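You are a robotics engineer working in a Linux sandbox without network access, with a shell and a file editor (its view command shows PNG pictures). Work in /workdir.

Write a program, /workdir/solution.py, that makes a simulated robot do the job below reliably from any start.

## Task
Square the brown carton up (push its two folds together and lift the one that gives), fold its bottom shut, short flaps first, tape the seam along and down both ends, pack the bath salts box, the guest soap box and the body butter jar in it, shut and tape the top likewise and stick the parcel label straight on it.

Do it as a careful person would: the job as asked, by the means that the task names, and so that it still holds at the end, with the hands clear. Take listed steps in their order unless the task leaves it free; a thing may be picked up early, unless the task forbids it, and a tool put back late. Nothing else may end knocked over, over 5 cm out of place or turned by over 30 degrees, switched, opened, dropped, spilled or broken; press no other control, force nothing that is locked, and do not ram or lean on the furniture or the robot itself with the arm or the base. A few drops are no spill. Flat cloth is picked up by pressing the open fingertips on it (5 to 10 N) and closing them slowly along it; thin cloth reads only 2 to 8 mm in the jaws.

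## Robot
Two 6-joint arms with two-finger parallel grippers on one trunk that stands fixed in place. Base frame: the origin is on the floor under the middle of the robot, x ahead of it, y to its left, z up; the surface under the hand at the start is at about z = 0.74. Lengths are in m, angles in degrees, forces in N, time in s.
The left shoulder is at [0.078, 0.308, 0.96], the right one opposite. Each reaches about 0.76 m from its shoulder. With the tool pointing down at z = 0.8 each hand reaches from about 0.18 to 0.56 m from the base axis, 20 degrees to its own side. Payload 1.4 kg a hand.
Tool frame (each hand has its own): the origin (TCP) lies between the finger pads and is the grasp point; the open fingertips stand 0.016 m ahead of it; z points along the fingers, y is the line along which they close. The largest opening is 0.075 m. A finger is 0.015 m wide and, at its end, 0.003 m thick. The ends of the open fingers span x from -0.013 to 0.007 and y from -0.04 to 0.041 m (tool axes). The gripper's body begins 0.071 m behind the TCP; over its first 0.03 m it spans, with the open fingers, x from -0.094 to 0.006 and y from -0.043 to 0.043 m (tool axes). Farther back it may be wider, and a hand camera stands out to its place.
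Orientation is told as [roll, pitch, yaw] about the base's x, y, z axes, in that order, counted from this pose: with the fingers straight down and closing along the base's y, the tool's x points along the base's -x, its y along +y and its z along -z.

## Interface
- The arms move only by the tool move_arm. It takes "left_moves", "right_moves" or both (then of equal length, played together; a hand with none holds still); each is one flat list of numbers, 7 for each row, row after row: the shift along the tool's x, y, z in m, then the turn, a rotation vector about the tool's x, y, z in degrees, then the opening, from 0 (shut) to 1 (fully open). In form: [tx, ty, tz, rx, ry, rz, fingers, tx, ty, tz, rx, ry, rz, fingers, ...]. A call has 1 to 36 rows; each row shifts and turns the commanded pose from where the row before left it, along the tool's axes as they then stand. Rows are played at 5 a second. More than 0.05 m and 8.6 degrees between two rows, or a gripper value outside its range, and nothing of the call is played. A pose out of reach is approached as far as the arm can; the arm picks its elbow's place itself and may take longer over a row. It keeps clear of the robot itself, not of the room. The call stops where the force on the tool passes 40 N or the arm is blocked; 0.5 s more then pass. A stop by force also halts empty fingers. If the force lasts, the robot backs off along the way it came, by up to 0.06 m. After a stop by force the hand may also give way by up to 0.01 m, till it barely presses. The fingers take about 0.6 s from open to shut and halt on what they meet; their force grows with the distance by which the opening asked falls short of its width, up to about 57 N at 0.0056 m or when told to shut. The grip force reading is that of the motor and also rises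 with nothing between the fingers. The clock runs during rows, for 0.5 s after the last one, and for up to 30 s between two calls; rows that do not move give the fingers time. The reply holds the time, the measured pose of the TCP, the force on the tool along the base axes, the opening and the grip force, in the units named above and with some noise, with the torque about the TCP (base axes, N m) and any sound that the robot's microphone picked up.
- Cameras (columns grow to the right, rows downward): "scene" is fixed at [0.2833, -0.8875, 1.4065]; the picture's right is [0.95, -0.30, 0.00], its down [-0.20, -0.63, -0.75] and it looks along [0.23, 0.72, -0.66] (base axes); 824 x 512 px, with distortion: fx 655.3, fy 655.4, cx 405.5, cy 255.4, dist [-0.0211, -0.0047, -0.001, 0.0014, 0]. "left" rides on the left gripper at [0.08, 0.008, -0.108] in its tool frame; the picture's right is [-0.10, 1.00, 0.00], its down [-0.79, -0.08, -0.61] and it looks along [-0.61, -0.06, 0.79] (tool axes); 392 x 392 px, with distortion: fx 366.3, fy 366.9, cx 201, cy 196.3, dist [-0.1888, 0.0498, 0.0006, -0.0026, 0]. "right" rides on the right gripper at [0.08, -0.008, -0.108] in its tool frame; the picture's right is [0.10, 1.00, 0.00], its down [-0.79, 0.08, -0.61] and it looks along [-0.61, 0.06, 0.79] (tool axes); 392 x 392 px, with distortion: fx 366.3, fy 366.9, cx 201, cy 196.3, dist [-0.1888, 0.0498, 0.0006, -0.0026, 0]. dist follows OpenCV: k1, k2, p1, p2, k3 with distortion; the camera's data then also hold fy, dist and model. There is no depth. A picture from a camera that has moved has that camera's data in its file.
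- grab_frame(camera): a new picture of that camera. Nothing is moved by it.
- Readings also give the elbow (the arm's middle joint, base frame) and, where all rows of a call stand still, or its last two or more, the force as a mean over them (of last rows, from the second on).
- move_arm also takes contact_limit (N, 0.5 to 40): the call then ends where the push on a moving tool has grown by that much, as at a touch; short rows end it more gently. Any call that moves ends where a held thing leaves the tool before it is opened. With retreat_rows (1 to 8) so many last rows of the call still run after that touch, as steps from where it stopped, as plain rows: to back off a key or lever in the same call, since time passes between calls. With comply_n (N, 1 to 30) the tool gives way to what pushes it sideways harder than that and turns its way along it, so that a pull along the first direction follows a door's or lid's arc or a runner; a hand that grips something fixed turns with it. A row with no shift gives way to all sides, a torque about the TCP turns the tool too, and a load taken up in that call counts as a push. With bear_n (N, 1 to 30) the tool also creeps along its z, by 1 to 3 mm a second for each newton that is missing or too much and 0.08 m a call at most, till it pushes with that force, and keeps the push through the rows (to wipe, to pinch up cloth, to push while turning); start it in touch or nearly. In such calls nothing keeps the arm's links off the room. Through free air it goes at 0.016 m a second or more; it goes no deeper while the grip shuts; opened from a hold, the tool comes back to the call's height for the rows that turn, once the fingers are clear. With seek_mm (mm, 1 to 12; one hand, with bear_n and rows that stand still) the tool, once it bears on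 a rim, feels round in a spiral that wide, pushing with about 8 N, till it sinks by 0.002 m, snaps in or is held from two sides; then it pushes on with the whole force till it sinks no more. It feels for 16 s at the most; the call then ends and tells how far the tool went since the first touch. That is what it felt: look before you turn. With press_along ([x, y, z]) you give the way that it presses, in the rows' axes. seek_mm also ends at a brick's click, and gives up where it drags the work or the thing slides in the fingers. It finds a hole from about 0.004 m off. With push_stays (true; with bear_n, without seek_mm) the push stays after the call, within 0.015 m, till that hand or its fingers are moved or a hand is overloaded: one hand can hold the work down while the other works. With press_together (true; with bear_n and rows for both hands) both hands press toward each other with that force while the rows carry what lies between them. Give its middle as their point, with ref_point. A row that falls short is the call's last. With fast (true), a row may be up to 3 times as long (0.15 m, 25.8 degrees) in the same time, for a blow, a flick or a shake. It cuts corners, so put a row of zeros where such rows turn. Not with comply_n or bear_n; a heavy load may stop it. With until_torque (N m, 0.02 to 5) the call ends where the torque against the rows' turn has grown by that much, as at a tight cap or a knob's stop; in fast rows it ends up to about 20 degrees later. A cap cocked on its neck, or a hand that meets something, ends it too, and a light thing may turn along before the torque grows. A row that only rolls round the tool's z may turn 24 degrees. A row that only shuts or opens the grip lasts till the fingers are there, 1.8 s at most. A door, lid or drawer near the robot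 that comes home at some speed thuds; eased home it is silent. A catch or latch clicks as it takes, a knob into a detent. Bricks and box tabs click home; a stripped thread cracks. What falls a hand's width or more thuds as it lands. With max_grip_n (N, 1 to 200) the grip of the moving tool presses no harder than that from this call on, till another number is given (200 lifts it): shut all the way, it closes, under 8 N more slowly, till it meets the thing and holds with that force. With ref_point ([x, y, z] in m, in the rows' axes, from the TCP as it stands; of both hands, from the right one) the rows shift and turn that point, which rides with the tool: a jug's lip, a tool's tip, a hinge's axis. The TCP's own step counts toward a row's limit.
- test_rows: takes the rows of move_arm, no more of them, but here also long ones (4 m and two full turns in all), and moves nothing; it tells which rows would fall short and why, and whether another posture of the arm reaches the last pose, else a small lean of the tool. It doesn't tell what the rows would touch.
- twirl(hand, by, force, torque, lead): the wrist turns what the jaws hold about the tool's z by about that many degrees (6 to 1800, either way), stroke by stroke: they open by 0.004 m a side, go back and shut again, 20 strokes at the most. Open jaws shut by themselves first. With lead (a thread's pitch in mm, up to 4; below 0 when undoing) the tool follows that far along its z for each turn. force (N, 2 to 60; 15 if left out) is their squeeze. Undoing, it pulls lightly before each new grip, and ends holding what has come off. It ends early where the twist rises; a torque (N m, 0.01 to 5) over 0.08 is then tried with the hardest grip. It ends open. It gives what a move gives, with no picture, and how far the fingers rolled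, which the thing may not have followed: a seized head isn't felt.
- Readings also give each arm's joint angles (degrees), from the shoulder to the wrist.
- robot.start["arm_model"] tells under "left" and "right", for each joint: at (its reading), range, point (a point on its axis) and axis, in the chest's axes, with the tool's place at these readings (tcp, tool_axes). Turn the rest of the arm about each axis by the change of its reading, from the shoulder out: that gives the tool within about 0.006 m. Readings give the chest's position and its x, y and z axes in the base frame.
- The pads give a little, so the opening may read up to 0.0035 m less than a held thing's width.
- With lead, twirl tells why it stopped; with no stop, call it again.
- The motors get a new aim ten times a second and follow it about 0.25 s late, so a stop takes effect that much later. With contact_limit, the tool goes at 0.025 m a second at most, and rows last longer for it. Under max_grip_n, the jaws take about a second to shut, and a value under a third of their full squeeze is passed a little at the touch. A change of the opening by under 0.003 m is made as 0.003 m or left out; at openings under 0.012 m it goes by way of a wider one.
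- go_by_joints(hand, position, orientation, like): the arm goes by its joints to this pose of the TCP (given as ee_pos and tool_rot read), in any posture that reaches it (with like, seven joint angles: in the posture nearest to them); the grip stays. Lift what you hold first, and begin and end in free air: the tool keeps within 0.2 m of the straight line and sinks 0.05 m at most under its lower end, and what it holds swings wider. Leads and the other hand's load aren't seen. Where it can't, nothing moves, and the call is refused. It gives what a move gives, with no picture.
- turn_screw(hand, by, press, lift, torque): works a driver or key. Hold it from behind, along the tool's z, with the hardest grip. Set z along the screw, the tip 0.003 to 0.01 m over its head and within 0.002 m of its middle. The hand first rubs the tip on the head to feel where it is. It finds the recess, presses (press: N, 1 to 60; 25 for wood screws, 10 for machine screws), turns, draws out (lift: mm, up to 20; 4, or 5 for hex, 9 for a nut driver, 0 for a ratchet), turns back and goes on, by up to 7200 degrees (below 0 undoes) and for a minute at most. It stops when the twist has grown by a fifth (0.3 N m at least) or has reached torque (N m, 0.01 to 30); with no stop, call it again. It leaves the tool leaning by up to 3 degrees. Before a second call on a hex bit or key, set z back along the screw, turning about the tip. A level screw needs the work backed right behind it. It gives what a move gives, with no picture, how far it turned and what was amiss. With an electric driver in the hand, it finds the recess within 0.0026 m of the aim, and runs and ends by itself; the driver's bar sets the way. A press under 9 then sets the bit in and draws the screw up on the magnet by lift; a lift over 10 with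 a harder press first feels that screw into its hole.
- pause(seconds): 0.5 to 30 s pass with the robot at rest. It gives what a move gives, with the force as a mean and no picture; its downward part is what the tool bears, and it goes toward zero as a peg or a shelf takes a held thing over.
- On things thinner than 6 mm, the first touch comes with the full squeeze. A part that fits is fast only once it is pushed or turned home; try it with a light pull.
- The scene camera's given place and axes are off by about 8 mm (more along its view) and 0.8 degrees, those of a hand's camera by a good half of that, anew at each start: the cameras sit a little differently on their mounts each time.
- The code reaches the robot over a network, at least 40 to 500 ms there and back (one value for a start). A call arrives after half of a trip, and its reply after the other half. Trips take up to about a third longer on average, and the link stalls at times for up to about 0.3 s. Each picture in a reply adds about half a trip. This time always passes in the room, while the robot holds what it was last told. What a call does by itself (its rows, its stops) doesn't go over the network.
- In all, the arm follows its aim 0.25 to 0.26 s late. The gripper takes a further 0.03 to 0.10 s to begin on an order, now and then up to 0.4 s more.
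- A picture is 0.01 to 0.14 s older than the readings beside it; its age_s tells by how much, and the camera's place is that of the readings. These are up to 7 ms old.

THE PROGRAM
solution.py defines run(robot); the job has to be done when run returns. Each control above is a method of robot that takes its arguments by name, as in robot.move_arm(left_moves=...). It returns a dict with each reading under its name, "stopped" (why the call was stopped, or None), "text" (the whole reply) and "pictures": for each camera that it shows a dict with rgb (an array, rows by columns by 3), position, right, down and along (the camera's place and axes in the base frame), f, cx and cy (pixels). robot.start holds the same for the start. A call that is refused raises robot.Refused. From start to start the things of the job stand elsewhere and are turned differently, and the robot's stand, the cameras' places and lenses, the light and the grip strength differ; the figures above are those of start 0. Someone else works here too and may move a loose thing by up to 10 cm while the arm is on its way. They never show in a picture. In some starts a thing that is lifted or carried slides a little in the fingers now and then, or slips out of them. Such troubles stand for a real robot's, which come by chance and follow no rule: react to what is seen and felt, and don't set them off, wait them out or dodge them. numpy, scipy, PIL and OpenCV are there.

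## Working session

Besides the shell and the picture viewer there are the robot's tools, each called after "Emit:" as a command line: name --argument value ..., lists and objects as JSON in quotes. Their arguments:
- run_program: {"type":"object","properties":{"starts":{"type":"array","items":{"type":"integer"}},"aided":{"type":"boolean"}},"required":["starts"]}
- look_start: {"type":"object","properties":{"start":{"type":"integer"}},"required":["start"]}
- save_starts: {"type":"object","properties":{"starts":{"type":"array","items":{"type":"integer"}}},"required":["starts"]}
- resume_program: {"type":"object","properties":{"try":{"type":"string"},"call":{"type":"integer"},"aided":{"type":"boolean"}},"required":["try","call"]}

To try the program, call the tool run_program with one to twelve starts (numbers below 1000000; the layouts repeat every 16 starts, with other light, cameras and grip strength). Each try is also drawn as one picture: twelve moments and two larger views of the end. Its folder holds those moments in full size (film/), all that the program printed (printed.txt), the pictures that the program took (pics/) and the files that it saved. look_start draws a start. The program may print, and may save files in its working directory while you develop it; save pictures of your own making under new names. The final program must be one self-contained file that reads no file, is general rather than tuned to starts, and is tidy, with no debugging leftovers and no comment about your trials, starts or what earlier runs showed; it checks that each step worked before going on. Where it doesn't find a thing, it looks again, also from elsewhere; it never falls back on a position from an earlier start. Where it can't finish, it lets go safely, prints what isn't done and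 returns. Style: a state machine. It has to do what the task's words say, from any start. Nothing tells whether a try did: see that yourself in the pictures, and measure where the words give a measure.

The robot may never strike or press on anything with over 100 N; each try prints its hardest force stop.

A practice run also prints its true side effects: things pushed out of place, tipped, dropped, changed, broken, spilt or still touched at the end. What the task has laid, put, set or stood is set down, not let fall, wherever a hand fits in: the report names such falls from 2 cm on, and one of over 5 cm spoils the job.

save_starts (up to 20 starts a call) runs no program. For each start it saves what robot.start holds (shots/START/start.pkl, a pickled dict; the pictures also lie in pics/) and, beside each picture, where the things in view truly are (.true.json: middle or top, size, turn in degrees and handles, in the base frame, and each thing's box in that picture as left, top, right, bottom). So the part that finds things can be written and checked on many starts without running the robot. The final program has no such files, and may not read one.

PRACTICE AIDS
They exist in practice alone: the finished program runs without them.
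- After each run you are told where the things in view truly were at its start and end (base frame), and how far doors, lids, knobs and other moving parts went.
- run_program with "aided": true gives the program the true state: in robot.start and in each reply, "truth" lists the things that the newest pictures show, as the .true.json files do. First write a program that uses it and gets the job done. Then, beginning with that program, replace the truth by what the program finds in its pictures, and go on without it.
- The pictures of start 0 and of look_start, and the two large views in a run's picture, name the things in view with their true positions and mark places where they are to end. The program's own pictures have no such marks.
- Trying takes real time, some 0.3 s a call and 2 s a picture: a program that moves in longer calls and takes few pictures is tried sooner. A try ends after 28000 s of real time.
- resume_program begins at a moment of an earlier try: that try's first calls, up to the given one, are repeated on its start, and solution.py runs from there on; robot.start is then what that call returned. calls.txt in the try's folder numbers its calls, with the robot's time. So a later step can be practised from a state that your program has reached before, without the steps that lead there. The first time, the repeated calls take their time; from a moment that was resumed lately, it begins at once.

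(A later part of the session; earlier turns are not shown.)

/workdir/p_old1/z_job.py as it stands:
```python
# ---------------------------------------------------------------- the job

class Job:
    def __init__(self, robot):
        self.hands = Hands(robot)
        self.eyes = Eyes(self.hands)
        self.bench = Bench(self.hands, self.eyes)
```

```bash
cd /workdir && cat p/z_job.py && cat p/dev.py
```

```text
# ---------------------------------------------------------------- the job

PATIENCE = 10
TASKS = {'bottom': 'shutting and taping the bottom', 'top': 'shutting and taping the top', 'gun': 'putting the tape gun back',
         'label': 'sticking the label on'}


class Job:
    """A state machine. Each state does one step; `judge` then looks at what came of it and chooses the next."""

    def __init__(self, robot):
        self.hands = Hands(robot)
        self.eyes = Eyes(self.hands)
        self.bench = Bench(self.hands, self.eyes)
        self.arms = (self.hands.left, self.hands.right)
        self.to_pack = ['jar', 'soap', 'salts']
        self.undone = list(TASKS)
        self.gun_turned, self.jammed, self.goal, self.more_room = False, False, None, 0.0
        self.tries = collections.Counter()

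    def run(self, state):
        while state:
            attempt = (state.__name__, len(self.undone), len(self.to_pack))
            self.tries[attempt] += 1
            if state != self.judge and self.tries[attempt] > PATIENCE:
                state = self.give_up
            try:
                state = state()
            except (Trouble, ValueError, self.hands.robot.Refused) as trouble:
                print(state.__name__ + ':', trouble)
                state = None if state == self.give_up else self.recover

    def survey(self):
        self.bench.survey()
        return self.square

    def judge(self):
        for arm in self.arms:
            arm.idle = True
        carton = self.bench.see_carton()
        if carton.lying:
            return self.turn_over if carton.lower else self.square if carton.skew < 72 else self.stand
        if carton.lower and self.to_pack:
            return self.shift if self.misplaced(self.packing_place(), 0.04, 12) else self.pack
        if carton.shut:
            return self.judge_tape(carton)
        near_flap, right_flap, far_flap, left_flap = carton.flaps
        if self.misplaced(self.bench.work_place(0.155), 0.02 if far_flap < 30 else 0.04, 8):
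            return self.shift
        if far_flap < 30:
            if min(left_flap, right_flap) >= 42:
                return self.far_flap
            return self.spread if self.jammed or max(near_flap, far_flap) > 6 else self.short_flaps
        return self.near_flap if near_flap < 30 else self.tape

    def judge_tape(self, carton):
        """Each strip covers the right end and half of the seam."""
        bench, half = self.bench, dots(np.linspace(0.006, 0.114, 13), [0], 0.003)
        if abs(wrap(carton.yaw + 90, 180)) > 35:
            return self.spin
        if self.misplaced(bench.work_place(0.2), 0.07, 12):
            return self.shift
        views = bench.views + ([] if tape_share(bench.views, carton, END_TAPE) > 0.8 else bench.see_right_end())
        log('TAPED', *(round(tape_share(views, carton, points), 2) for points in (half, half * [-1, 1, 1], END_TAPE)))
        if tape_share(views, carton, half) < 0.95 or tape_share(views, carton, END_TAPE) < 0.8:
            return self.tape
        if tape_share(views, carton, half * [-1, 1, 1]) < 0.6:
            return self.spin
        side = 'top' if carton.lower else 'bottom'
        if side in self.undone:
            self.undone.remove(side)
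        return self.turn_over if side == 'bottom' else self.return_gun if 'gun' in self.undone else self.label

    def misplaced(self, place, distance, angle):
        self.goal, carton = place, self.bench.carton
        return norm(carton.place[:2] - place) > distance or abs(wrap(carton.yaw + 90, 180)) > angle

    def packing_place(self):
        return self.bench.work_place(max(0.18, self.bench.work_place(0)[1] + 0.23) + self.more_room)

    def square(self):
        square_up(self.bench)
        return self.judge

    def stand(self):
        stand_up(self.bench)
        return self.judge

    def shift(self):
        carton = self.bench.carton
        (shift if carton.lower or carton.flaps[0] > 30 else drag)(self.bench, self.goal)
        return self.judge

    def spread(self):
        self.jammed = False
        for flap in (2, 0):
            if self.bench.carton.flaps[flap] > -4:
                spread(self.bench, flap)
        return self.judge

    def short_flaps(self):
        self.jammed = True
        crease_short_flaps(self.bench)
        return self.judge

    def far_flap(self):
        self.jammed = False
        fold_far_flap(self.bench)
        return self.judge

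    def near_flap(self):
        turn_flat(self.bench, 0)
        return self.judge

    def tape(self):
        bench = self.bench
        bench.see('gun')
        if not self.gun_turned:
            bench.homes['gun'] = bench.places['gun']
            pick_gun(bench, backward=False)
            put_gun(bench, gun_rest(bench))
            self.gun_turned = True
            return self.tape
        pick_gun(bench, backward=True)
        bring_gun(bench)
        hold_shut(bench)
        lay_strip(bench)
        let_go(bench)
        put_gun(bench, gun_rest(bench))
        return self.judge

    def spin(self):
        spin(self.bench, self.bench.work_place(0.2))
        return self.judge

    def turn_over(self):
        turn_over(self.bench, self.packing_place())
        return self.judge

    def pack(self):
        """An item counts as packed once it is seen in the carton, or was let go there and shows nowhere else."""
        bench, name = self.bench, self.to_pack[0]
        try:
            bench.see(name)
        except NotFound:
            if not bench.carton.surrounds(bench.places[name]):
                raise
        if bench.carton.surrounds(bench.places[name]):
            del bench.places[self.to_pack.pop(0)]
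            return self.judge
        if pack(bench, name):
            return self.pack
        self.more_room = min(self.more_room + 0.05, 0.1)
        return self.judge

    def return_gun(self):
        bench = self.bench
        bench.see('gun')
        miss = bench.places['gun'] - bench.homes['gun']
        if norm(miss[:2]) < 0.02 and abs(miss[2]) < 10:
            self.undone.remove('gun')
            return self.judge
        pick_gun(bench, backward=False)
        put_gun(bench, bench.homes['gun'])
        return self.return_gun

    def label(self):
        if not self.hands.left.holds:
            self.bench.see('label')
            take_label(self.bench)
        lay_label(self.bench)
        return self.press_label

    def press_label(self):
        for arm in self.arms:
            arm.idle = True
        self.bench.see_carton()
        press_label(self.bench)
        self.undone.remove('label')
        return self.finish

    def finish(self):
        for arm in self.arms:
            self.hands.park(arm, self.bench.boxes())

    def give_up(self):
        """Lower what is still held till it touches, let go and get clear."""
        print('Not done:', ', '.join([TASKS[task] for task in self.undone] + ['packing the ' + name for name in self.to_pack]))
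        for arm in self.arms:
            if arm.holds:
                arm.restart()
                with contextlib.suppress(Trouble):
                    self.hands.go(arm, arm.backed((TABLE - arm.tip()[2]) * UP), step=0.01, contact_limit=12)
            if not arm.idle:
                self.hands.draw_back(arm, TABLE + 0.3)
        self.finish()

    def recover(self):
        """Put back what the hands still hold, and draw them back."""
        bench = self.bench
        for arm in self.arms:
            if arm.holds and arm.holds[0] != 'label' and arm.width < 0.01:
                bench.places[arm.holds[0]], arm.holds = np.array([*arm.p[:2], arm.holds[1][2]]), None
            if not arm.holds and not arm.idle:
                self.hands.draw_back(arm, bench.carton.rim[2] + 0.11 if bench.carton else TABLE)
        for arm in self.arms:
            if arm.holds:
                name, place, *pose = arm.holds
                arm.restart()
                self.hands.go(arm, arm.backed(0.02 * UP, 0.1 * UP), step=0.02)
                if name == 'gun':
                    put_gun(bench, place)
                elif name == 'label':
                    return self.label
                else:
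                    bench.places[name] = place
                    set_down(bench, arm, name, [raised(pose[0], height) for height in (0.06, 0.015, 0)])
        return self.judge if bench.carton else self.survey


def run(robot):
    job = Job(robot)
    job.run(job.survey)
import pickle, builtins, time
np.set_printoptions(precision=4, suppress=True, linewidth=200)
def I(a): return '('+','.join(str(int(round(x))) for x in a)+')'
def log(*a):
    with open('log.txt','a') as f: builtins.print(*a,file=f)
class Spy:
    """dev wrapper: counts and records the calls"""
    def __init__(s,robot):
        s.robot=robot; s.auto=False; s.Refused=robot.Refused; s.start=robot.start; s.n=0; s.truth={}; s.hands=None; s.drift=None; s.state=None; s.t=0; s.note(s.start,'start',{})
    def note(s,r,name,kw):
        for t in r.get('truth') or []: s.truth[t['name']]=dict(t,n=s.n)
        s.t=r.get('time',s.t)
        d={k:v for k,v in r.items() if k not in('pictures','arm_model')}
        d['pictures']={c:{k:v for k,v in p.items() if k!='rgb'} for c,p in (r.get('pictures') or {}).items()}
        if s.hands: d['cmd']={a.name:(a.command,a.goal) for a in (s.hands.left,s.hands.right)}
        pickle.dump(dict(d,n=s.n,call=name,kw=kw),open('obs.pkl','ab'))
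        return r
    def __getattr__(s,name):
        def call(**kw):
            s.n+=1; r=s.note(getattr(s.robot,name)(**kw),name,kw)
            if name=='move_arm' and s.hands:
                extra=[l for l in r['text'].split('\n') if not l.startswith(('time','left_','right_','chest','left joints','right joints','stops so far'))]
                out=[]
                for a in (s.hands.left,s.hands.right):
                    if a.name+'_moves' in kw:
                        p=np.array(r[a.name+'_ee_pos']); a.read(r); out.append(f"{a.name[0].upper()}{I(a.tip()*1000)}e{I((a.p-a.goal[0])*1000)}f{I(a.force)}w{a.width*1000:.0f}")
                if s.auto: s.grab_frame(camera='scene')
                log(f'#{s.n}',*out,cstr(true_carton(s))+tilt_of(s) if s.drift is not None and 'brown carton back wall' in s.truth else '',' | '.join(extra).replace('the force on the tool passed its limit','F').replace('(the readings are from after the stop); the commanded pose is now the measured one','')[:200])
            return r
        return call
    def mark(s,name,state):
        pickle.dump(dict(n=s.n,t=s.t,name=name,truth=s.truth,state=state),open(f'mark_{name}.pkl','wb'))
    def carton(s):
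        T=s.truth; c=T.get('brown carton')
        if not c: return
        out=[f"{''.join(w[0] for w in n.split()[2:])}={t['now']:.0f}" for n,t in T.items() if n.startswith('brown carton ') and 'now' in t and abs(t['now'])>2.5]
        k=T.get('brown carton back wall',c)
        log('   carton',I((np.array(c['centre'])+k['centre'])*500),c.get('yaw'),c.get('tilt'),' '.join(sorted(out)))
TN={'salts':'bath salts box','soap':'guest soap box','jar':'body butter jar','label':'parcel label','tray':'toiletries tray','flat':'brown carton','gun':'blue tape gun','leaflet':'carton leaflet'}
def true_place(n,T):
    t=T[TN[n]]; return np.array([*(t['handles'][0]+.0055*heading(t['yaw']) if n=='gun' else t['centre'])[:2],t['yaw']+90*(n in('label','leaflet'))])
def errs(places,T): return ' '.join(f"{n}{I([*(1000*(p-true_place(n,T))[:2]),0 if n=='jar' else wrap(p[2]-true_place(n,T)[2],180)])}" if TN[n] in T and n!='leaflet' else f'{n}@{I(p*[1000,1000,1])}' for n,p in places.items())
def freeze(job):
    h,e,b=job.hands,job.eyes,job.bench; keep=lambda o:{k:v for k,v in vars(o).items() if isinstance(v,(int,float,str,bool,dict,list,tuple,set,np.ndarray,type(None))) and k not in('views','arms')}
    return dict(arms={a.name:vars(a) for a in (h.left,h.right)},mounts={a.name:m for a,m in e.mounts.items()},scene=e.scene,errors=e.errors,given=e.given,
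                bench=keep(b),carton=b.carton and vars(b.carton),job=keep(job),drift=getattr(h.robot,'drift',None) if isinstance(getattr(h.robot,'drift',None),np.ndarray) else None)
def thaw(job,s):
    h,e,b=job.hands,job.eyes,job.bench
    for a in (h.left,h.right): vars(a).update(s['arms'][a.name]); e.mounts[a]=s['mounts'][a.name]
    e.scene,e.errors,e.given=s['scene'],s['errors'],s['given']; vars(b).update(s['bench']); vars(job).update(s['job']); h.robot.drift=s['drift']
    [vars(a).setdefault('weight',0.) for a in (h.left,h.right)]; b.carton=Carton(0,0,0); vars(b.carton).update(s['carton']); b.carton.shut=b.carton.flaps.min()>89
def frame_drift(job):
    b,T=job.bench,job.hands.robot.truth; c=b.carton; P=dict(b.places,flat=np.array([*c.place[:2],c.yaw])); N=[n for n in P if n not in('leaflet','tray','gun') and TN[n] in T]+['flat']*2
    A=np.array([complex(*true_place(n,T)[:2]) for n in N]); B=np.array([complex(*P[n][:2]) for n in N]); r=((B-B.mean())*np.conj(A-A.mean())).sum(); r/=abs(r)
    t=B.mean()-r*A.mean(); return np.array([t.real,t.imag,np.degrees(np.angle(r))])
def ours(spy,p): return rot(spy.drift[2]*UP)@np.array(p,float)+[*spy.drift[:2],0]
def true_carton(spy):
    T=spy.truth; c=T['brown carton']; f=ours(spy,c['centre']); yaw=wrap(c['yaw']+spy.drift[2]+90,180)-90; u=heading(yaw); v=heading(yaw+90)
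    W={n:t for n,t in T.items() if n.startswith('brown carton ') and 'now' in t}; walls=[t for n,t in W.items() if n.endswith('wall')]; w=max(walls,key=lambda t:t['n'])
    skew=180-w['now'] if 'back' in w['name'] else w['now']; k=ours(spy,T['brown carton back wall']['centre']); d=k-f
    flaps=[t for n,t in W.items() if n.endswith('flap')]
    if abs(d[2])>.7*norm(d-u*(d@u)) and f[2]<.76 or f[2]>.89 or skew<25:
        low=f if f[2]<k[2] else k; C=Carton(*low[:2],yaw,skew,lying=True)
    else:
        d=d*np.sign(d@v); m=(f+k)/2; C=Carton(*m[:2],yaw,math.degrees(math.atan2((d@v)*.17/.174,d@u)),lower=90*(f[2]<.83))
    lower=[]
    for t in flaps:
        p=ours(spy,t['pivot'])
        if (p-C.middle)@C.axes[:,2]>0: C.flaps[np.argmin([norm(p-C.wall(i)[0]) for i in range(4)])]=t['now']
        else: lower.append(t['now'])
    if C.lying and lower and np.mean(lower)>45: C.lower=90
    return C
def tilt_of(s):
    T=s.truth; d=np.array(T['brown carton back wall']['centre'])-T['brown carton']['centre']; v=heading(T['brown carton']['yaw']+90); v*=np.sign(v[0]); m=(np.array(T['brown carton back wall']['centre'])+T['brown carton']['centre'])/2
    return f" t{math.degrees(math.atan2(d@v,d[2])):.0f} z{m[2]*1000:.0f}"
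def cstr(C): return f"{'lie' if C.lying else 'up' if C.lower else 'legs'}{I([*C.place[:2]*1000,C.yaw,C.skew])}{I(C.flaps)}"
def true_roller(b):
    spy=b.hands.robot
    if not hasattr(spy,'truth'): return ''
    t=spy.truth['blue tape gun']; c=ours(spy,t['centre']); d=unit(c-ours(spy,t['handles'][0])); n=b.hands.right.R@b.grip[1].T@UP; n=unit(n-d*(d@n))
    X=rot(-10.25*n)@d; C=true_carton(spy); ax=np.column_stack([b.carton.u,b.carton.v,UP])
    return 'true'+I((c+0.1418*X-0.051*np.cross(n,X)-C.rim)@ax*1000)+f" lean {math.degrees(math.atan2(-X@ax[:,0],-X[2])):.0f} pitch {math.degrees(math.asin(X@ax[:,1])):.0f} age {spy.n-t['n']}"
def true_miss(b,n,p):
    spy=b.hands.robot
    if getattr(spy,'drift',None) is None: return ''
    if n=='carton':
        C=true_carton(spy); return 'miss'+I([*(p.place-C.place)[:2]*1000,wrap(p.yaw-C.yaw,180),p.skew-C.skew])+I(p.flaps-C.flaps)*(not C.lying)+('' if (p.lying,p.lower)==(C.lying,C.lower) else ' TRULY '+cstr(C))
    t=true_place(n,spy.truth); t=np.array([*ours(spy,[*t[:2],0])[:2],t[2]+spy.drift[2]]); return 'miss'+I([*(p-t)[:2]*1000,0 if n=='jar' else wrap(p[2]-t[2],180)])+f" tilt{spy.truth[TN[n]].get('tilt',0):.0f}"
def true_label(b):
    spy=b.hands.robot
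    if getattr(spy,'drift',None) is None: return ''
    spy.grab_frame(camera='scene'); t=spy.truth['parcel label']; C=true_carton(spy)
    return 'label'+I((ours(spy,t['centre'])-C.rim)@C.axes*1000)+f" yaw{wrap(t['yaw']+spy.drift[2]-C.yaw+90,180):.1f} tilt{t['tilt']}"+I((np.array(t['foot_top_z'])-C.rim[2])*1000)
def in_carton(b):
    spy=b.hands.robot; C=true_carton(spy); log('IN',*[n+I((ours(spy,spy.truth[TN[n]]['centre'])-C.place)@C.axes*1000)+f"t{spy.truth[TN[n]].get('tilt',0)}" for n in ITEMS if TN[n] in spy.truth])
def run(robot):
    global print
    import traceback
    print=lambda *a:(log('PRINT',*a),builtins.print(*[str(x)[:90] for x in a]))
    spy=Spy(robot); first='survey'
    if MARK: spy.start=dict(spy.pause(seconds=0.5),pictures={c:dict(position=[0,0,0],right=[1,0,0],down=[0,1,0],along=[0,0,1]) for c in('scene','left','right')})
    job=Job(spy); spy.hands=job.hands; spy.drift=None; count=[0]
    if MARK:
        M=min(pickle.loads(bytes.fromhex(MARK)),key=lambda m:.01*abs(m['t']-spy.t)+100*sum(norm(m['state']['arms'][a]['reading'][0]-spy.start[a+'_ee_pos']) for a in('left','right')))
        spy.truth.update({n:t for n,t in M['truth'].items() if n not in spy.truth}); thaw(job,M['state']); spy.n+=M['n']; first=FIRST or M['name'].split('-')[-1]
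    def wrap_state(name):
        f=getattr(job,name)
        def state():
            if name!='survey' and job.bench.carton: spy.mark(f'{spy.n:04d}-{name}',freeze(job))
            log('==',name,spy.n,f't={spy.t:.0f}'); spy.auto=name in AUTO; count[0]+=name=='recover'
            if name in STOP or count[0]>TROUBLES: log('HALT'); spy.grab_frame(camera='scene'); return None
            try: nxt=f()
            except Trouble: spy.grab_frame(camera='scene'); raise
            if name=='survey' and spy.truth: spy.drift=frame_drift(job); log('RES',errs(job.bench.places,spy.truth),spy.drift)
            if name=='judge' and job.bench.carton.lower and len(job.to_pack)<3 and not job.bench.carton.flaps.max()>30 and spy.drift is not None: in_carton(job.bench)
            if name=='finish': log('END',true_label(job.bench))
            return nxt
        state.__name__=name; setattr(job,name,state)
    for name in STATES: wrap_state(name)
    try: job.run(getattr(job,first))
    except Exception as e: log('CRASH',traceback.format_exc()); builtins.print('CRASH',repr(e)[:100])
STATES='survey judge square stand shift spread short_flaps far_flap near_flap tape spin turn_over pack return_gun label press_label finish recover give_up'.split()
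FIRST=None; AUTO=(); STOP=(); TROUBLES=4
```

```bash
cd /workdir && cat p/h_square.py p/i_flaps.py
```

```text
# ---------------------------------------------------------------- squaring the carton and standing it up

FLAT_SIDE = np.array([0.006, 0.0, 0.016])


def pad(opening, finger):
    """The end of one finger's pad, in tool axes."""
    return np.array([0.0, finger * 0.0375 * opening, 0.016])


def square_up(bench):
    """Push the two folds together and lift the right one; then bend the tube past square, as it springs back.

    The flat carton opens only if the left fingertip's corner pushes near the table and the right finger overhangs.
    Past square that finger lies on the fold like a lid, so that the tube needs the left hand no longer.
    """
    hands, carton, boxes = bench.hands, bench.carton, bench.boxes('carton')
    left, right, u, away = hands.left, hands.right, carton.u, -carton.axes[:, 2]
    fold = carton.place - (LONG / 2 + 0.008) * u - 0.02 * away

    def stop(shift, force=0.0, weight=0.0, height=0.0, lean=0.55):
        wish = aim(lean * u + 0.4 * away - UP, x=0.15 * u - away)
        pose, = left.fit([fold + (shift - 0.004) * u + (floor + height) * UP], wish, boxes=boxes)
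        return left.pressing(pose, force * u - weight * UP)

    def push(angle, shift, force=0.0, height=0.0):
        overhang = np.interp(angle, (0, 30, 60, 90, 105, 120), (7, 19, 25, 45, 58, 66))
        face, depth = cosd(overhang) * u + sind(overhang) * UP, np.interp(angle, (0, 20, 45), (0.005, 0.011, 0.02))
        point = fold + (shift + LONG + SHORT * cosd(angle)) * u + (CARD + SHORT * sind(angle) + height) * UP + (0.004 + 0.3 * depth) * face
        wish = aim(sind(overhang - 8.5) * u + 0.3 * away - cosd(overhang - 8.5) * UP, x=-away)
        pose, = right.fit([point], wish, TIP - [0, 0, depth], boxes=boxes)
        return right.pressing(pose, -force * (cosd(overhang - 7) * u + sind(overhang - 7) * UP))

    def check(angle):
        diagonal = norm([LONG + SHORT * cosd(angle), SHORT * sind(angle)])
        log('gap', norm(left.tip() - right.tip()) - diagonal)
        if abs(norm(left.tip() - right.tip()) - diagonal - 0.004) > 0.016:
            raise Trouble('the carton does not open between the hands')

    start, floor = carton.skew if carton.skew > 8 else 1, 0.0
    hands.travel(left, [stop(0, height=height) for height in (0.1, 0.05)], bench.boxes())
    hands.travel(right, [push(start, 0.02, height=height) for height in (0.1, 0.05)], bench.boxes())
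    bench.confirm_carton(left, right)
    hands.move(stop(0, height=0.012), push(start, 0.02, height=0.015), step=0.015)
    hands.settle(left, right)
    for height in (0.004, 0.001, -0.0015, -0.004):
        hands.move(stop(0, height=height), push(start, 0.02), step=0.006)
        if left.force[2] > 10 or left.tip()[2] > TABLE + height + 0.004:
            break
    floor = np.clip(left.tip()[2] - TABLE - 0.001, -0.005, 0.008)
    hands.move([stop(0, 0, 5), stop(0, 4, 4)], [push(start, 0, 6), push(max(start, 8), 0, 11)], step=0.006)
    check(start)
    steps = [step for step in ((14, 14), (16, 22), (20, 28), (20, 28), (30, 22), (45, 9)) if step[0] > start + 4]
    if steps:
        hands.move([stop(0, max(force - 6, 6), 4 * (angle < 45)) for angle, force in steps],
                   [push(angle, 0, force) for angle, force in steps], step=0.008)
        check(42)
    steps = ((max(start, 60), 0, 0.002, 0.55), (78, 0, 0.028, 0.55), (85, 0.05, 0.028, 0.85), (100, 0.05, 0.024, 0.9), (112, 0.05, 0.022, 0.9))
    hands.move([stop(shift, 3, 0, height, lean) for _, shift, height, lean in steps],
               [push(angle, shift, 3) for angle, shift, *_ in steps], step=0.008)
    hands.move(left.backed(0.01 * UP - 0.02 * u, 0.1 * (UP - u), 0.2 * (UP - u) - 0.05 * away, boxes=boxes))
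    hands.move(right=[push(angle, 0.05, 2) for angle in (120, 130, 141)], step=0.008)
    hands.wait(2)
    hands.move(right=[push(angle, 0.05) for angle in (130, 115, 100)] + [push(95, 0.06, height=0.06)], step=0.012)
    bench.carton = Carton(*(carton.place + 0.05 * u)[:2], carton.yaw, 86, lying=True)


def stand_up(bench):
    """Pinch the upper flap at the near end, lift the lying tube by it, and tip it onto its far end.

    A hand that cannot be level so near its base wedges the flap with a soft grip, which shuts as the tube tilts.
    """
    hands, lying = bench.hands, bench.carton
    standing = Carton(*bench.work_place(0.155, nearest=0.38), -90, lying.skew, lower=lying.lower)
    boxes, tilts, leans, bite = bench.boxes('carton'), np.arange(0, 91, 7.5), np.arange(0, 101, 2.5), 0.04
    shares = np.minimum(1, tilts / 60)
    turns = np.array([[rot(share * wrap(-90 - lying.yaw) * UP) @ lying.axes @ rot([-a, 0, 0]) for a in leans] for share in shares])
    heel = np.array([0, TABLE - lying.middle[2], -DEEP / 2 - FLAP])
    first, last = lying.middle + lying.axes @ heel, standing.middle + standing.axes @ heel
    heels = first + shares[:, None] ** 1.6 * (last - first) + np.interp(tilts, (20, 40, 53, 60, 68), (0, 0.02, 0.02, 0.01, 0))[:, None] * UP
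    tubes = turns[np.arange(len(tilts)), np.searchsorted(leans, tilts)]
    spot = (lying.on_flap(2, 0, FLAP - bite) - lying.middle) @ lying.axes
    wedges, leads = np.radians(np.maximum(leans - tilts[:, None], 0) * (tilts[:, None] < 55)), np.clip((tilts - 30) / 6, 0, 5)
    widths = bite * np.sin(wedges) + CARD * np.cos(wedges)

    def plan(arm, along, slant, side):
        """How awkward this pinch is, and the hand's pose at each tilt of the tube."""
        axes = turns @ aim([-sind(slant), 0, -cosd(slant)], x=[side, 0, 0])
        places = heels + tubes @ (spot - heel + [along, 0, 0])
        places = places[:, None] - axes @ TIP + side * widths[..., None] / 2 * axes[..., 1]
        fine = arm.can(places, axes, 0.5, boxes)
        for back in (0, 0.05):
            fine[0] &= arm.can(places[0] - back * axes[0, :, :, 2], axes[0], 0.7, boxes + lying.panels())
        ahead = leans - (tilts + leads)[:, None]
        misfits = np.maximum(ahead, -2.5 * ahead) * np.where(tilts > 60, 0.4, 1)[:, None] + 1000 * ~fine
        poses = [(places[i, best], axes[i, best], widths[i, best] / 0.075) for i, best in enumerate(misfits.argmin(1))]
        jump = np.abs(np.diff([inverse(arm.side, p, R) for p, R, _ in poses], axis=0)).max()
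        cost = misfits.min(1).max() + misfits.min(1).mean() + 200 * abs(along) + 0.1 * abs(slant) + max(jump - 25, 0)
        return cost, arm, poses, (arm.name, along, slant, side, I(leans[misfits.argmin(1)]))

    cost, arm, poses, g = min((plan(arm, along, slant, side) for arm in (hands.left, hands.right) for along in (-0.02, 0, 0.02)
                               for slant in range(-48, 49, 8) for side in (1, -1)), key=lambda entry: entry[0])
    log('grasp', g, round(cost))
    if cost > 1000:
        raise Trouble('the lying carton is out of reach')
    p, R, opening = poses[0]
    opening, poses = min(opening + 0.3, 1), [(p, R, 0.0) for p, R, _ in poses]
    hands.travel(arm, [(p - 0.05 * R[:, 2], R, opening)], boxes + lying.panels())
    bench.confirm_carton(arm)
    hands.go(arm, (p, R, opening), step=0.015)
    hands.go(arm, poses[0], max_grip_n=8)
    for pose in poses[1:9]:
        with contextlib.suppress(Slipped):
            hands.go(arm, pose, step=0.012, max_grip_n=8 if arm.width > 0.012 else 200)
    if not 0.001 < arm.width < 0.012:
        raise Trouble('the flap is not between the fingers')
    hands.go(arm, [(None, None, 0.15)] + [(p, R, 0.35) for p, R, _ in poses[9:]], step=0.006, max_grip_n=200)
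    hands.go(arm, arm.backed(0.065 * UP, opening=0.55))
    bench.carton = standing


def carry(bench, axle, way, force):
    """Hold the end walls between two fingertips, which make an axle through this point, and take it along the way.

    The way has the axle's place, the carton's yaw and a time to stay there.
    """
    hands, carton, boxes = bench.hands, bench.carton, bench.boxes('carton')
    arms = (hands.left, hands.right)

    def hold(arm, point, yaw, force=0.0, gap=0.0, lift=0.0):
        inward, swept = arm.side * heading(yaw), Box(point, yaw, [LONG / 2 + CARD, 0.15, 0.15])
        wish = rot(-10 * heading(yaw)) @ aim(inward - UP, x=0.15 * inward - heading(yaw + 90))
        pose, = arm.fit([point - (LONG / 2 + CARD + 0.002 + gap) * inward + lift * UP], wish, FLAT_SIDE, boxes=boxes + [swept])
        return arm.pressing(pose, force * inward, FLAT_SIDE)

    def both(*steps, **options):
        hands.move(*([hold(arm, *step) for step in steps] for arm in arms), **options)

    start, end = (axle, carton.yaw), way[-1][:2]
    for arm in arms:
        hands.travel(arm, [hold(arm, *start, 0, 0.035, 0.1)], bench.boxes())
    bench.confirm_carton(*arms)
    both((*start, 0, 0.025, 0.02), (*start, 0, 0.015))
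    hands.settle(*arms)
    both(start, (*start, force), step=0.008)
    gap = norm(hands.left.tip(FLAT_SIDE) - hands.right.tip(FLAT_SIDE)) - LONG - 2 * CARD
    log('gap', gap)
    if abs(gap) > 0.025:
        raise Trouble('the carton is not between the hands')
    for point, yaw, seconds in way:
        both((point, yaw, force), step=0.01)
        if seconds:
            hands.wait(seconds)
    both(end, (*end, 0, 0.015), step=0.01)
    both((*end, 0, 0.04, 0.05), (*end, 0, 0.05, 0.11))


def shift(bench, place, yaw=-90):
    """Slide the standing carton, once it is braced by a shut end or by its folded flaps."""
    carton = bench.carton
    axle = carton.middle + 0.015 * UP
    carry(bench, axle, [(axle + share * (on_table(place) - carton.place), carton.yaw + share * wrap(yaw - carton.yaw), 0)
                        for share in (0.33, 0.67, 1)], 11 if carton.lower else 6)
    bench.carton = Carton(*place, yaw, carton.skew, carton.flaps, carton.lower)


def turn_over(bench, place):
    """Bring the taped end down. Lifted off its centre of mass, the carton rolls away from the robot by its own weight."""
    carton = bench.carton
    back, low, top, landing = (0.036, 0.0, 0.147, 0.087) if carton.lying else (0.016, 0.035, 0.168, 0.086)
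    axle = carton.middle - back * heading(carton.yaw + 90) - low * UP
    end = on_table(place) + [0 if carton.lying else back, 0, 0]
    hanging = end + [-0.06, 0, top]
    carry(bench, axle, [((axle + hanging) / 2, carton.yaw, 0), (hanging, -90, 5), (end + [-0.04, 0, 0.125], -90, 0),
                        (end + [-0.015, 0, 0.105], -90, 0), (end + landing * UP, -90, 0)], 9)
    bench.carton = Carton(*place, -90, lower=90)
# ---------------------------------------------------------------- folding the four flaps

def long_flaps(carton):
    """Room that the hands leave to the long flaps while these stand."""
    return [Box(carton.rim + side * 0.1 * carton.slant, carton.axes, [0.12, 0.017, 0.088]) for side in (-1, 1)]


def crease_short_flaps(bench):
    """Both hands push the short flaps in past level, which also squares the tube; they stay partly folded."""
    hands, carton = bench.hands, bench.carton
    u, v, boxes, opening = carton.u, carton.v, bench.boxes('carton') + long_flaps(carton), 0.6

    def path(arm, angles, lift=0.0):
        s = -arm.side
        return arm.fit([carton.rim + s * (0.122 - 0.062 * sind(a)) * u - 0.003 * v + (0.062 * cosd(a) + lift) * UP for a in angles],
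                       aim(0.35 * v - 0.45 * s * u - UP, -u), pad(opening, -s), opening, boxes, gap=0.008)

    for arm, flap in ((hands.left, 3), (hands.right, 1)):
        start = [carton.flaps[flap] - 20]
        hands.travel(arm, path(arm, start, 0.05) + path(arm, start), bench.boxes())
    bench.confirm_carton(hands.left, hands.right)
    for angles in ((0, 15, 30), (45, 60), (75, 90), (100, 110)):
        if angles[0] > min(carton.flaps[[1, 3]]) - 35:
            hands.move(path(hands.left, angles), path(hands.right, angles), step=0.01)
            log('lag', *(round(1000 * norm(arm.p - arm.goal[0])) for arm in (hands.left, hands.right)))
            if max(norm(arm.p - arm.goal[0]) for arm in (hands.left, hands.right)) > 0.024:
                raise Trouble('the short flaps jam')
    hands.wait(2)
    hands.move(*(path(arm, (90, 70, 50)) + path(arm, [30], 0.04) for arm in (hands.left, hands.right)))
    carton.skew, carton.flaps[[1, 3]] = 90, 60


def fold_far_flap(bench):
    """With both short flaps held down, on which it would jam, the right hand bends the far flap over them; the left goes on.

    The flap is as long as the fingers, so they shut at a lean and drawn back, else its edge catches in the palm.
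    """
    hands, carton = bench.hands, bench.carton
    left, right, u, v = hands.left, hands.right, carton.u, carton.v
    hinge, boxes = carton.rim + SHORT / 2 * carton.slant + 0.068 * u, bench.boxes('carton')

    def straddle(lean, before, back=0.0, opening=1.0):
        R = aim(sind(lean) * v - cosd(lean) * UP, x=u)
        return hinge - before * v - 0.004 * UP - R @ (pad(opening, 1) + [0, 0, back]), R, opening

    def pinch(lean, opening, back=0.012):
        R = aim(sind(lean) * v - cosd(lean) * UP, x=u)
        return hinge + 0.002 * (UP + v) - back * R[:, 2], R, opening

    lean = next((lean for lean in range(20, 40) if right.can(*straddle(lean, 0.01, 0.1), boxes)), 40)
    log('lean', lean)
    press = left.fit([carton.rim - along * u - 0.015 * v + height * UP for along, height in ((0.1, 0.1), (0.075, 0.05), (0.065, -0.004))],
                     aim(u + 0.2 * v - UP, v), boxes=boxes + long_flaps(carton), other=right.balls(straddle(lean, 0.02)))
    hands.travel(left, press[:1], bench.boxes())
    bench.confirm_carton(left)
    hands.move(press[1:], step=0.02)
    hands.settle(left)
    hands.travel(right, [straddle(lean, 0, 0.1)], boxes + carton.panels())
    hands.settle(right)
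    hands.move(right=[straddle(lean, 0.01, 0.05), straddle(lean, 0.02)], step=0.015)
    hands.move(right=straddle(40, 0.008), turn=5)
    bend = [right.pressing(straddle(lean, 0.003, 0, opening), -force * (UP + 0.3 * v))
            for lean, opening, force in ((40, 0.85, 1), (40, 0.7, 2.5), (40, 0.55, 3), (50, 0.55, 2.5))]
    for pose in bend + [pinch(50, opening, 0.018) for opening in (0.5, 0.3, 0.15, 0, 0)]:
        with contextlib.suppress(Slipped):
            hands.move(right=pose, turn=4)
    if right.width > 0.012:
        raise Trouble('the fingers do not shut on the far flap')
    hands.move(right=pinch(50, 0))
    hands.move(left.backed(0.05 * UP - 0.02 * u, 0.12 * UP - 0.08 * u))
    miss, along = right.p - right.goal[0], right.R[:, 2]
    bench.carton = Carton(*(carton.place + miss - along * miss[2] / along[2])[:2], carton.yaw, carton.skew, (0, 88, 50, 88), carton.lower)
    turn_flat(bench, 2, release=[pinch(50, 0.6)] * 2 + [pinch(48, 0.6, 0.06), pinch(42, 0.6, 0.12)])


def on_long_flap(carton, flap, angle, slant, opening=0.0, back=0.0):
    """The left hand's pose with its fingers round the left edge of a long flap that is folded by this angle."""
    middle, axes, _, depth = carton.wall(flap)
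    outward = (axes @ rot([angle, 0, 0]))[:, 2]
    R = aim(cosd(slant) * carton.u - sind(slant) * outward, x=-outward)
    point = middle + depth / 2 * UP + 0.058 * outward - (LONG / 2 - 0.027) * carton.u
    return point - R @ (TIP + [0, 0, back]), R, opening


def pinch_long_flap(bench, flap, later, alone=True):
    """Gives the fingers' slant, which is chosen to suit the later (carton, angle) too."""
    hands, left, carton, boxes = bench.hands, bench.hands.left, bench.carton, bench.boxes('carton')
    start, opening = carton.flaps[flap], 0.8 if alone else 0.5

    def lack(slant):
        poses = [on_long_flap(each, flap, angle, slant) for each, angle in later] + [on_long_flap(carton, flap, start, slant, back=0.05)]
        return sum(left.lacks(p, R, left.shape(0.5), boxes).sum() for p, R, _ in poses) + 0.1 * abs(slant - 15)

    slant = min(range(0, 46, 5), key=lack)
    hands.travel(left, [on_long_flap(carton, flap, start, slant, opening, 0.05)], boxes + carton.panels())
    (bench.confirm_carton if alone else hands.settle)(left)
    hands.move(on_long_flap(carton, flap, start, slant, opening), step=0.015)
    hands.move((None, None, 0.0), max_grip_n=200)
    if not 0.001 < left.width < 0.008:
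        raise Trouble('the long flap is not between the fingers')
    return slant


def lead(bench, way, dislikes, lift=0.0, press=0.0):
    """Pinch a flap from above and take it along as it is in the cartons of the way; flaps are the likelier the less disliked."""
    hands, carton, boxes = bench.hands, bench.carton, bench.boxes('carton')

    def pinch(each, flap, slant, side, opening=0.0, back=0.0):
        along, _, outward = (each.wall(flap)[1] @ rot([each.flaps[flap], 0, 0])).T
        R = aim(sind(slant) * along - cosd(slant) * outward, x=side * along)
        return each.on_flap(flap, each.flaps[flap], FLAP - 0.03 + back) - R @ TIP, R, opening

    def ease(choice):
        arm, flap, slant, side = choice
        return min(0.025, *(arm.margin(*pinch(each, flap, slant, side, 0, back)[:2], hand_balls(0.6, False), boxes + each.panels())
                            for each in way[::2] for back in (0, 0.05))) - 0.0001 * abs(slant) - dislikes[flap]

    arm, *grip = max(itertools.product((hands.left, hands.right), dislikes, range(-45, 46, 15), (1, -1)), key=ease)
    log('lead', arm.name, grip, round(1000 * ease((arm, *grip))))
    hands.travel(arm, [pinch(carton, *grip, 0.6, 0.05)], boxes + carton.panels())
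    bench.confirm_carton(arm)
    hands.go(arm, pinch(carton, *grip, 0.6), step=0.015)
    hands.go(arm, (None, None, 0.0), max_grip_n=200)
    if not 0.001 < arm.width < 0.008:
        raise Trouble('the flap is not between the fingers')
    hands.go(arm, [arm.pressing(pinch(each, *grip, 0, lift), -press * UP) for each in way], step=0.012, turn=4)
    hands.go(arm, pinch(way[-1], *grip))
    bench.carton = way[-1]
    hands.settle(arm)
    hands.go(arm, [pinch(way[-1], *grip, 0.6, back) for back in (0, 0, 0.05)], step=0.015)


def drag(bench, place):
    """Slide the open tube by the flap that faces its way; between two hands, or pulled along a wall, it would fold up."""
    carton = bench.carton
    move, turn = np.append(place - carton.place[:2], 0), wrap(-90 - carton.yaw, 180)
    way = [Carton(*(carton.place + share * move)[:2], carton.yaw + share * turn, carton.skew, carton.flaps, carton.lower)
           for share in np.linspace(0, 1, 5)]
    lead(bench, way, {flap: 0.003 * (flap % 2) + 0.1 * abs(move @ carton.wall(flap)[1][:, 0]) for flap in range(4)}, lift=0.006)


def spread(bench, flap):
    """Bend a long flap outward, as the short ones jam on it if it leans in at all."""
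    carton = bench.carton
    way = [Carton(*carton.place[:2], carton.yaw, carton.skew, np.where(np.arange(4) == flap, angle, carton.flaps), carton.lower)
           for angle in (carton.flaps[flap], -12, -23, -23, -5)]
    lead(bench, way, {flap: 0}, press=6)


def turn_flat(bench, flap, release=None):
    """The left hand pinches a long flap, turns it almost flat about its crease and lets it spring back."""
    hands, left, carton, start = bench.hands, bench.hands.left, bench.carton, bench.carton.flaps[flap]
    slant = pinch_long_flap(bench, flap, [(carton, angle) for angle in np.linspace(start, 85, 7)], alone=not release)

    def pinch(angle, press=0.0, opening=0.0, back=0.0):
        return left.pressing(on_long_flap(carton, flap, angle, slant, opening, back), -press * UP)

    hands.move(pinch(start, 5))
    if release:
        hands.move(right=release)
    for angle in np.linspace(start, 86, 2 + int(86 - start) // 12)[1:]:
        hands.move(pinch(angle, 5), turn=5)
    hands.wait(2)
    hands.move([pinch(angle, (angle - 46) / 6) for angle in (70, 58, 46)])
    hands.move([pinch(46, 0, 0.4, back) for back in (0, 0, 0.05)], step=0.015)
    carton.flaps[flap] = 46


def hold_shut(bench):
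    """The left hand's open fingers press both creased long flaps flat, and stay on them."""
    hands, left, carton, boxes = bench.hands, bench.hands.left, bench.carton, bench.boxes('carton')

    def fork(height, force=0.0):
        between = FLAP / 2 * (sind(carton.flaps[0]) - sind(carton.flaps[2])) * (height > 0.04)
        pose, = left.fit([carton.rim - 0.08 * carton.u + between * carton.v + height * UP], aim(carton.u - UP, carton.v), TIP, 1.0, boxes)
        return left.pressing(pose, -force * UP)

    hands.travel(left, [fork(0.12), fork(0.085)], boxes + carton.panels())
    bench.confirm_carton(left)
    hands.move([fork(0.05), fork(0.03, 2), fork(0.005, 10), fork(0.002, 16)], step=0.008)
    log('fork', left.tip()[2] - carton.rim[2])
    held, support, share = find_carton(bench.eyes.glance(left), Carton(*carton.place[:2], carton.yaw, 90, [90] * 4, carton.lower), 0.04, (-6, 0, 6))
    log('HELD', cstr(held), round(support), round(share, 2), true_miss(bench, 'carton', held), 'was', true_miss(bench, 'carton', carton)[:20])
```

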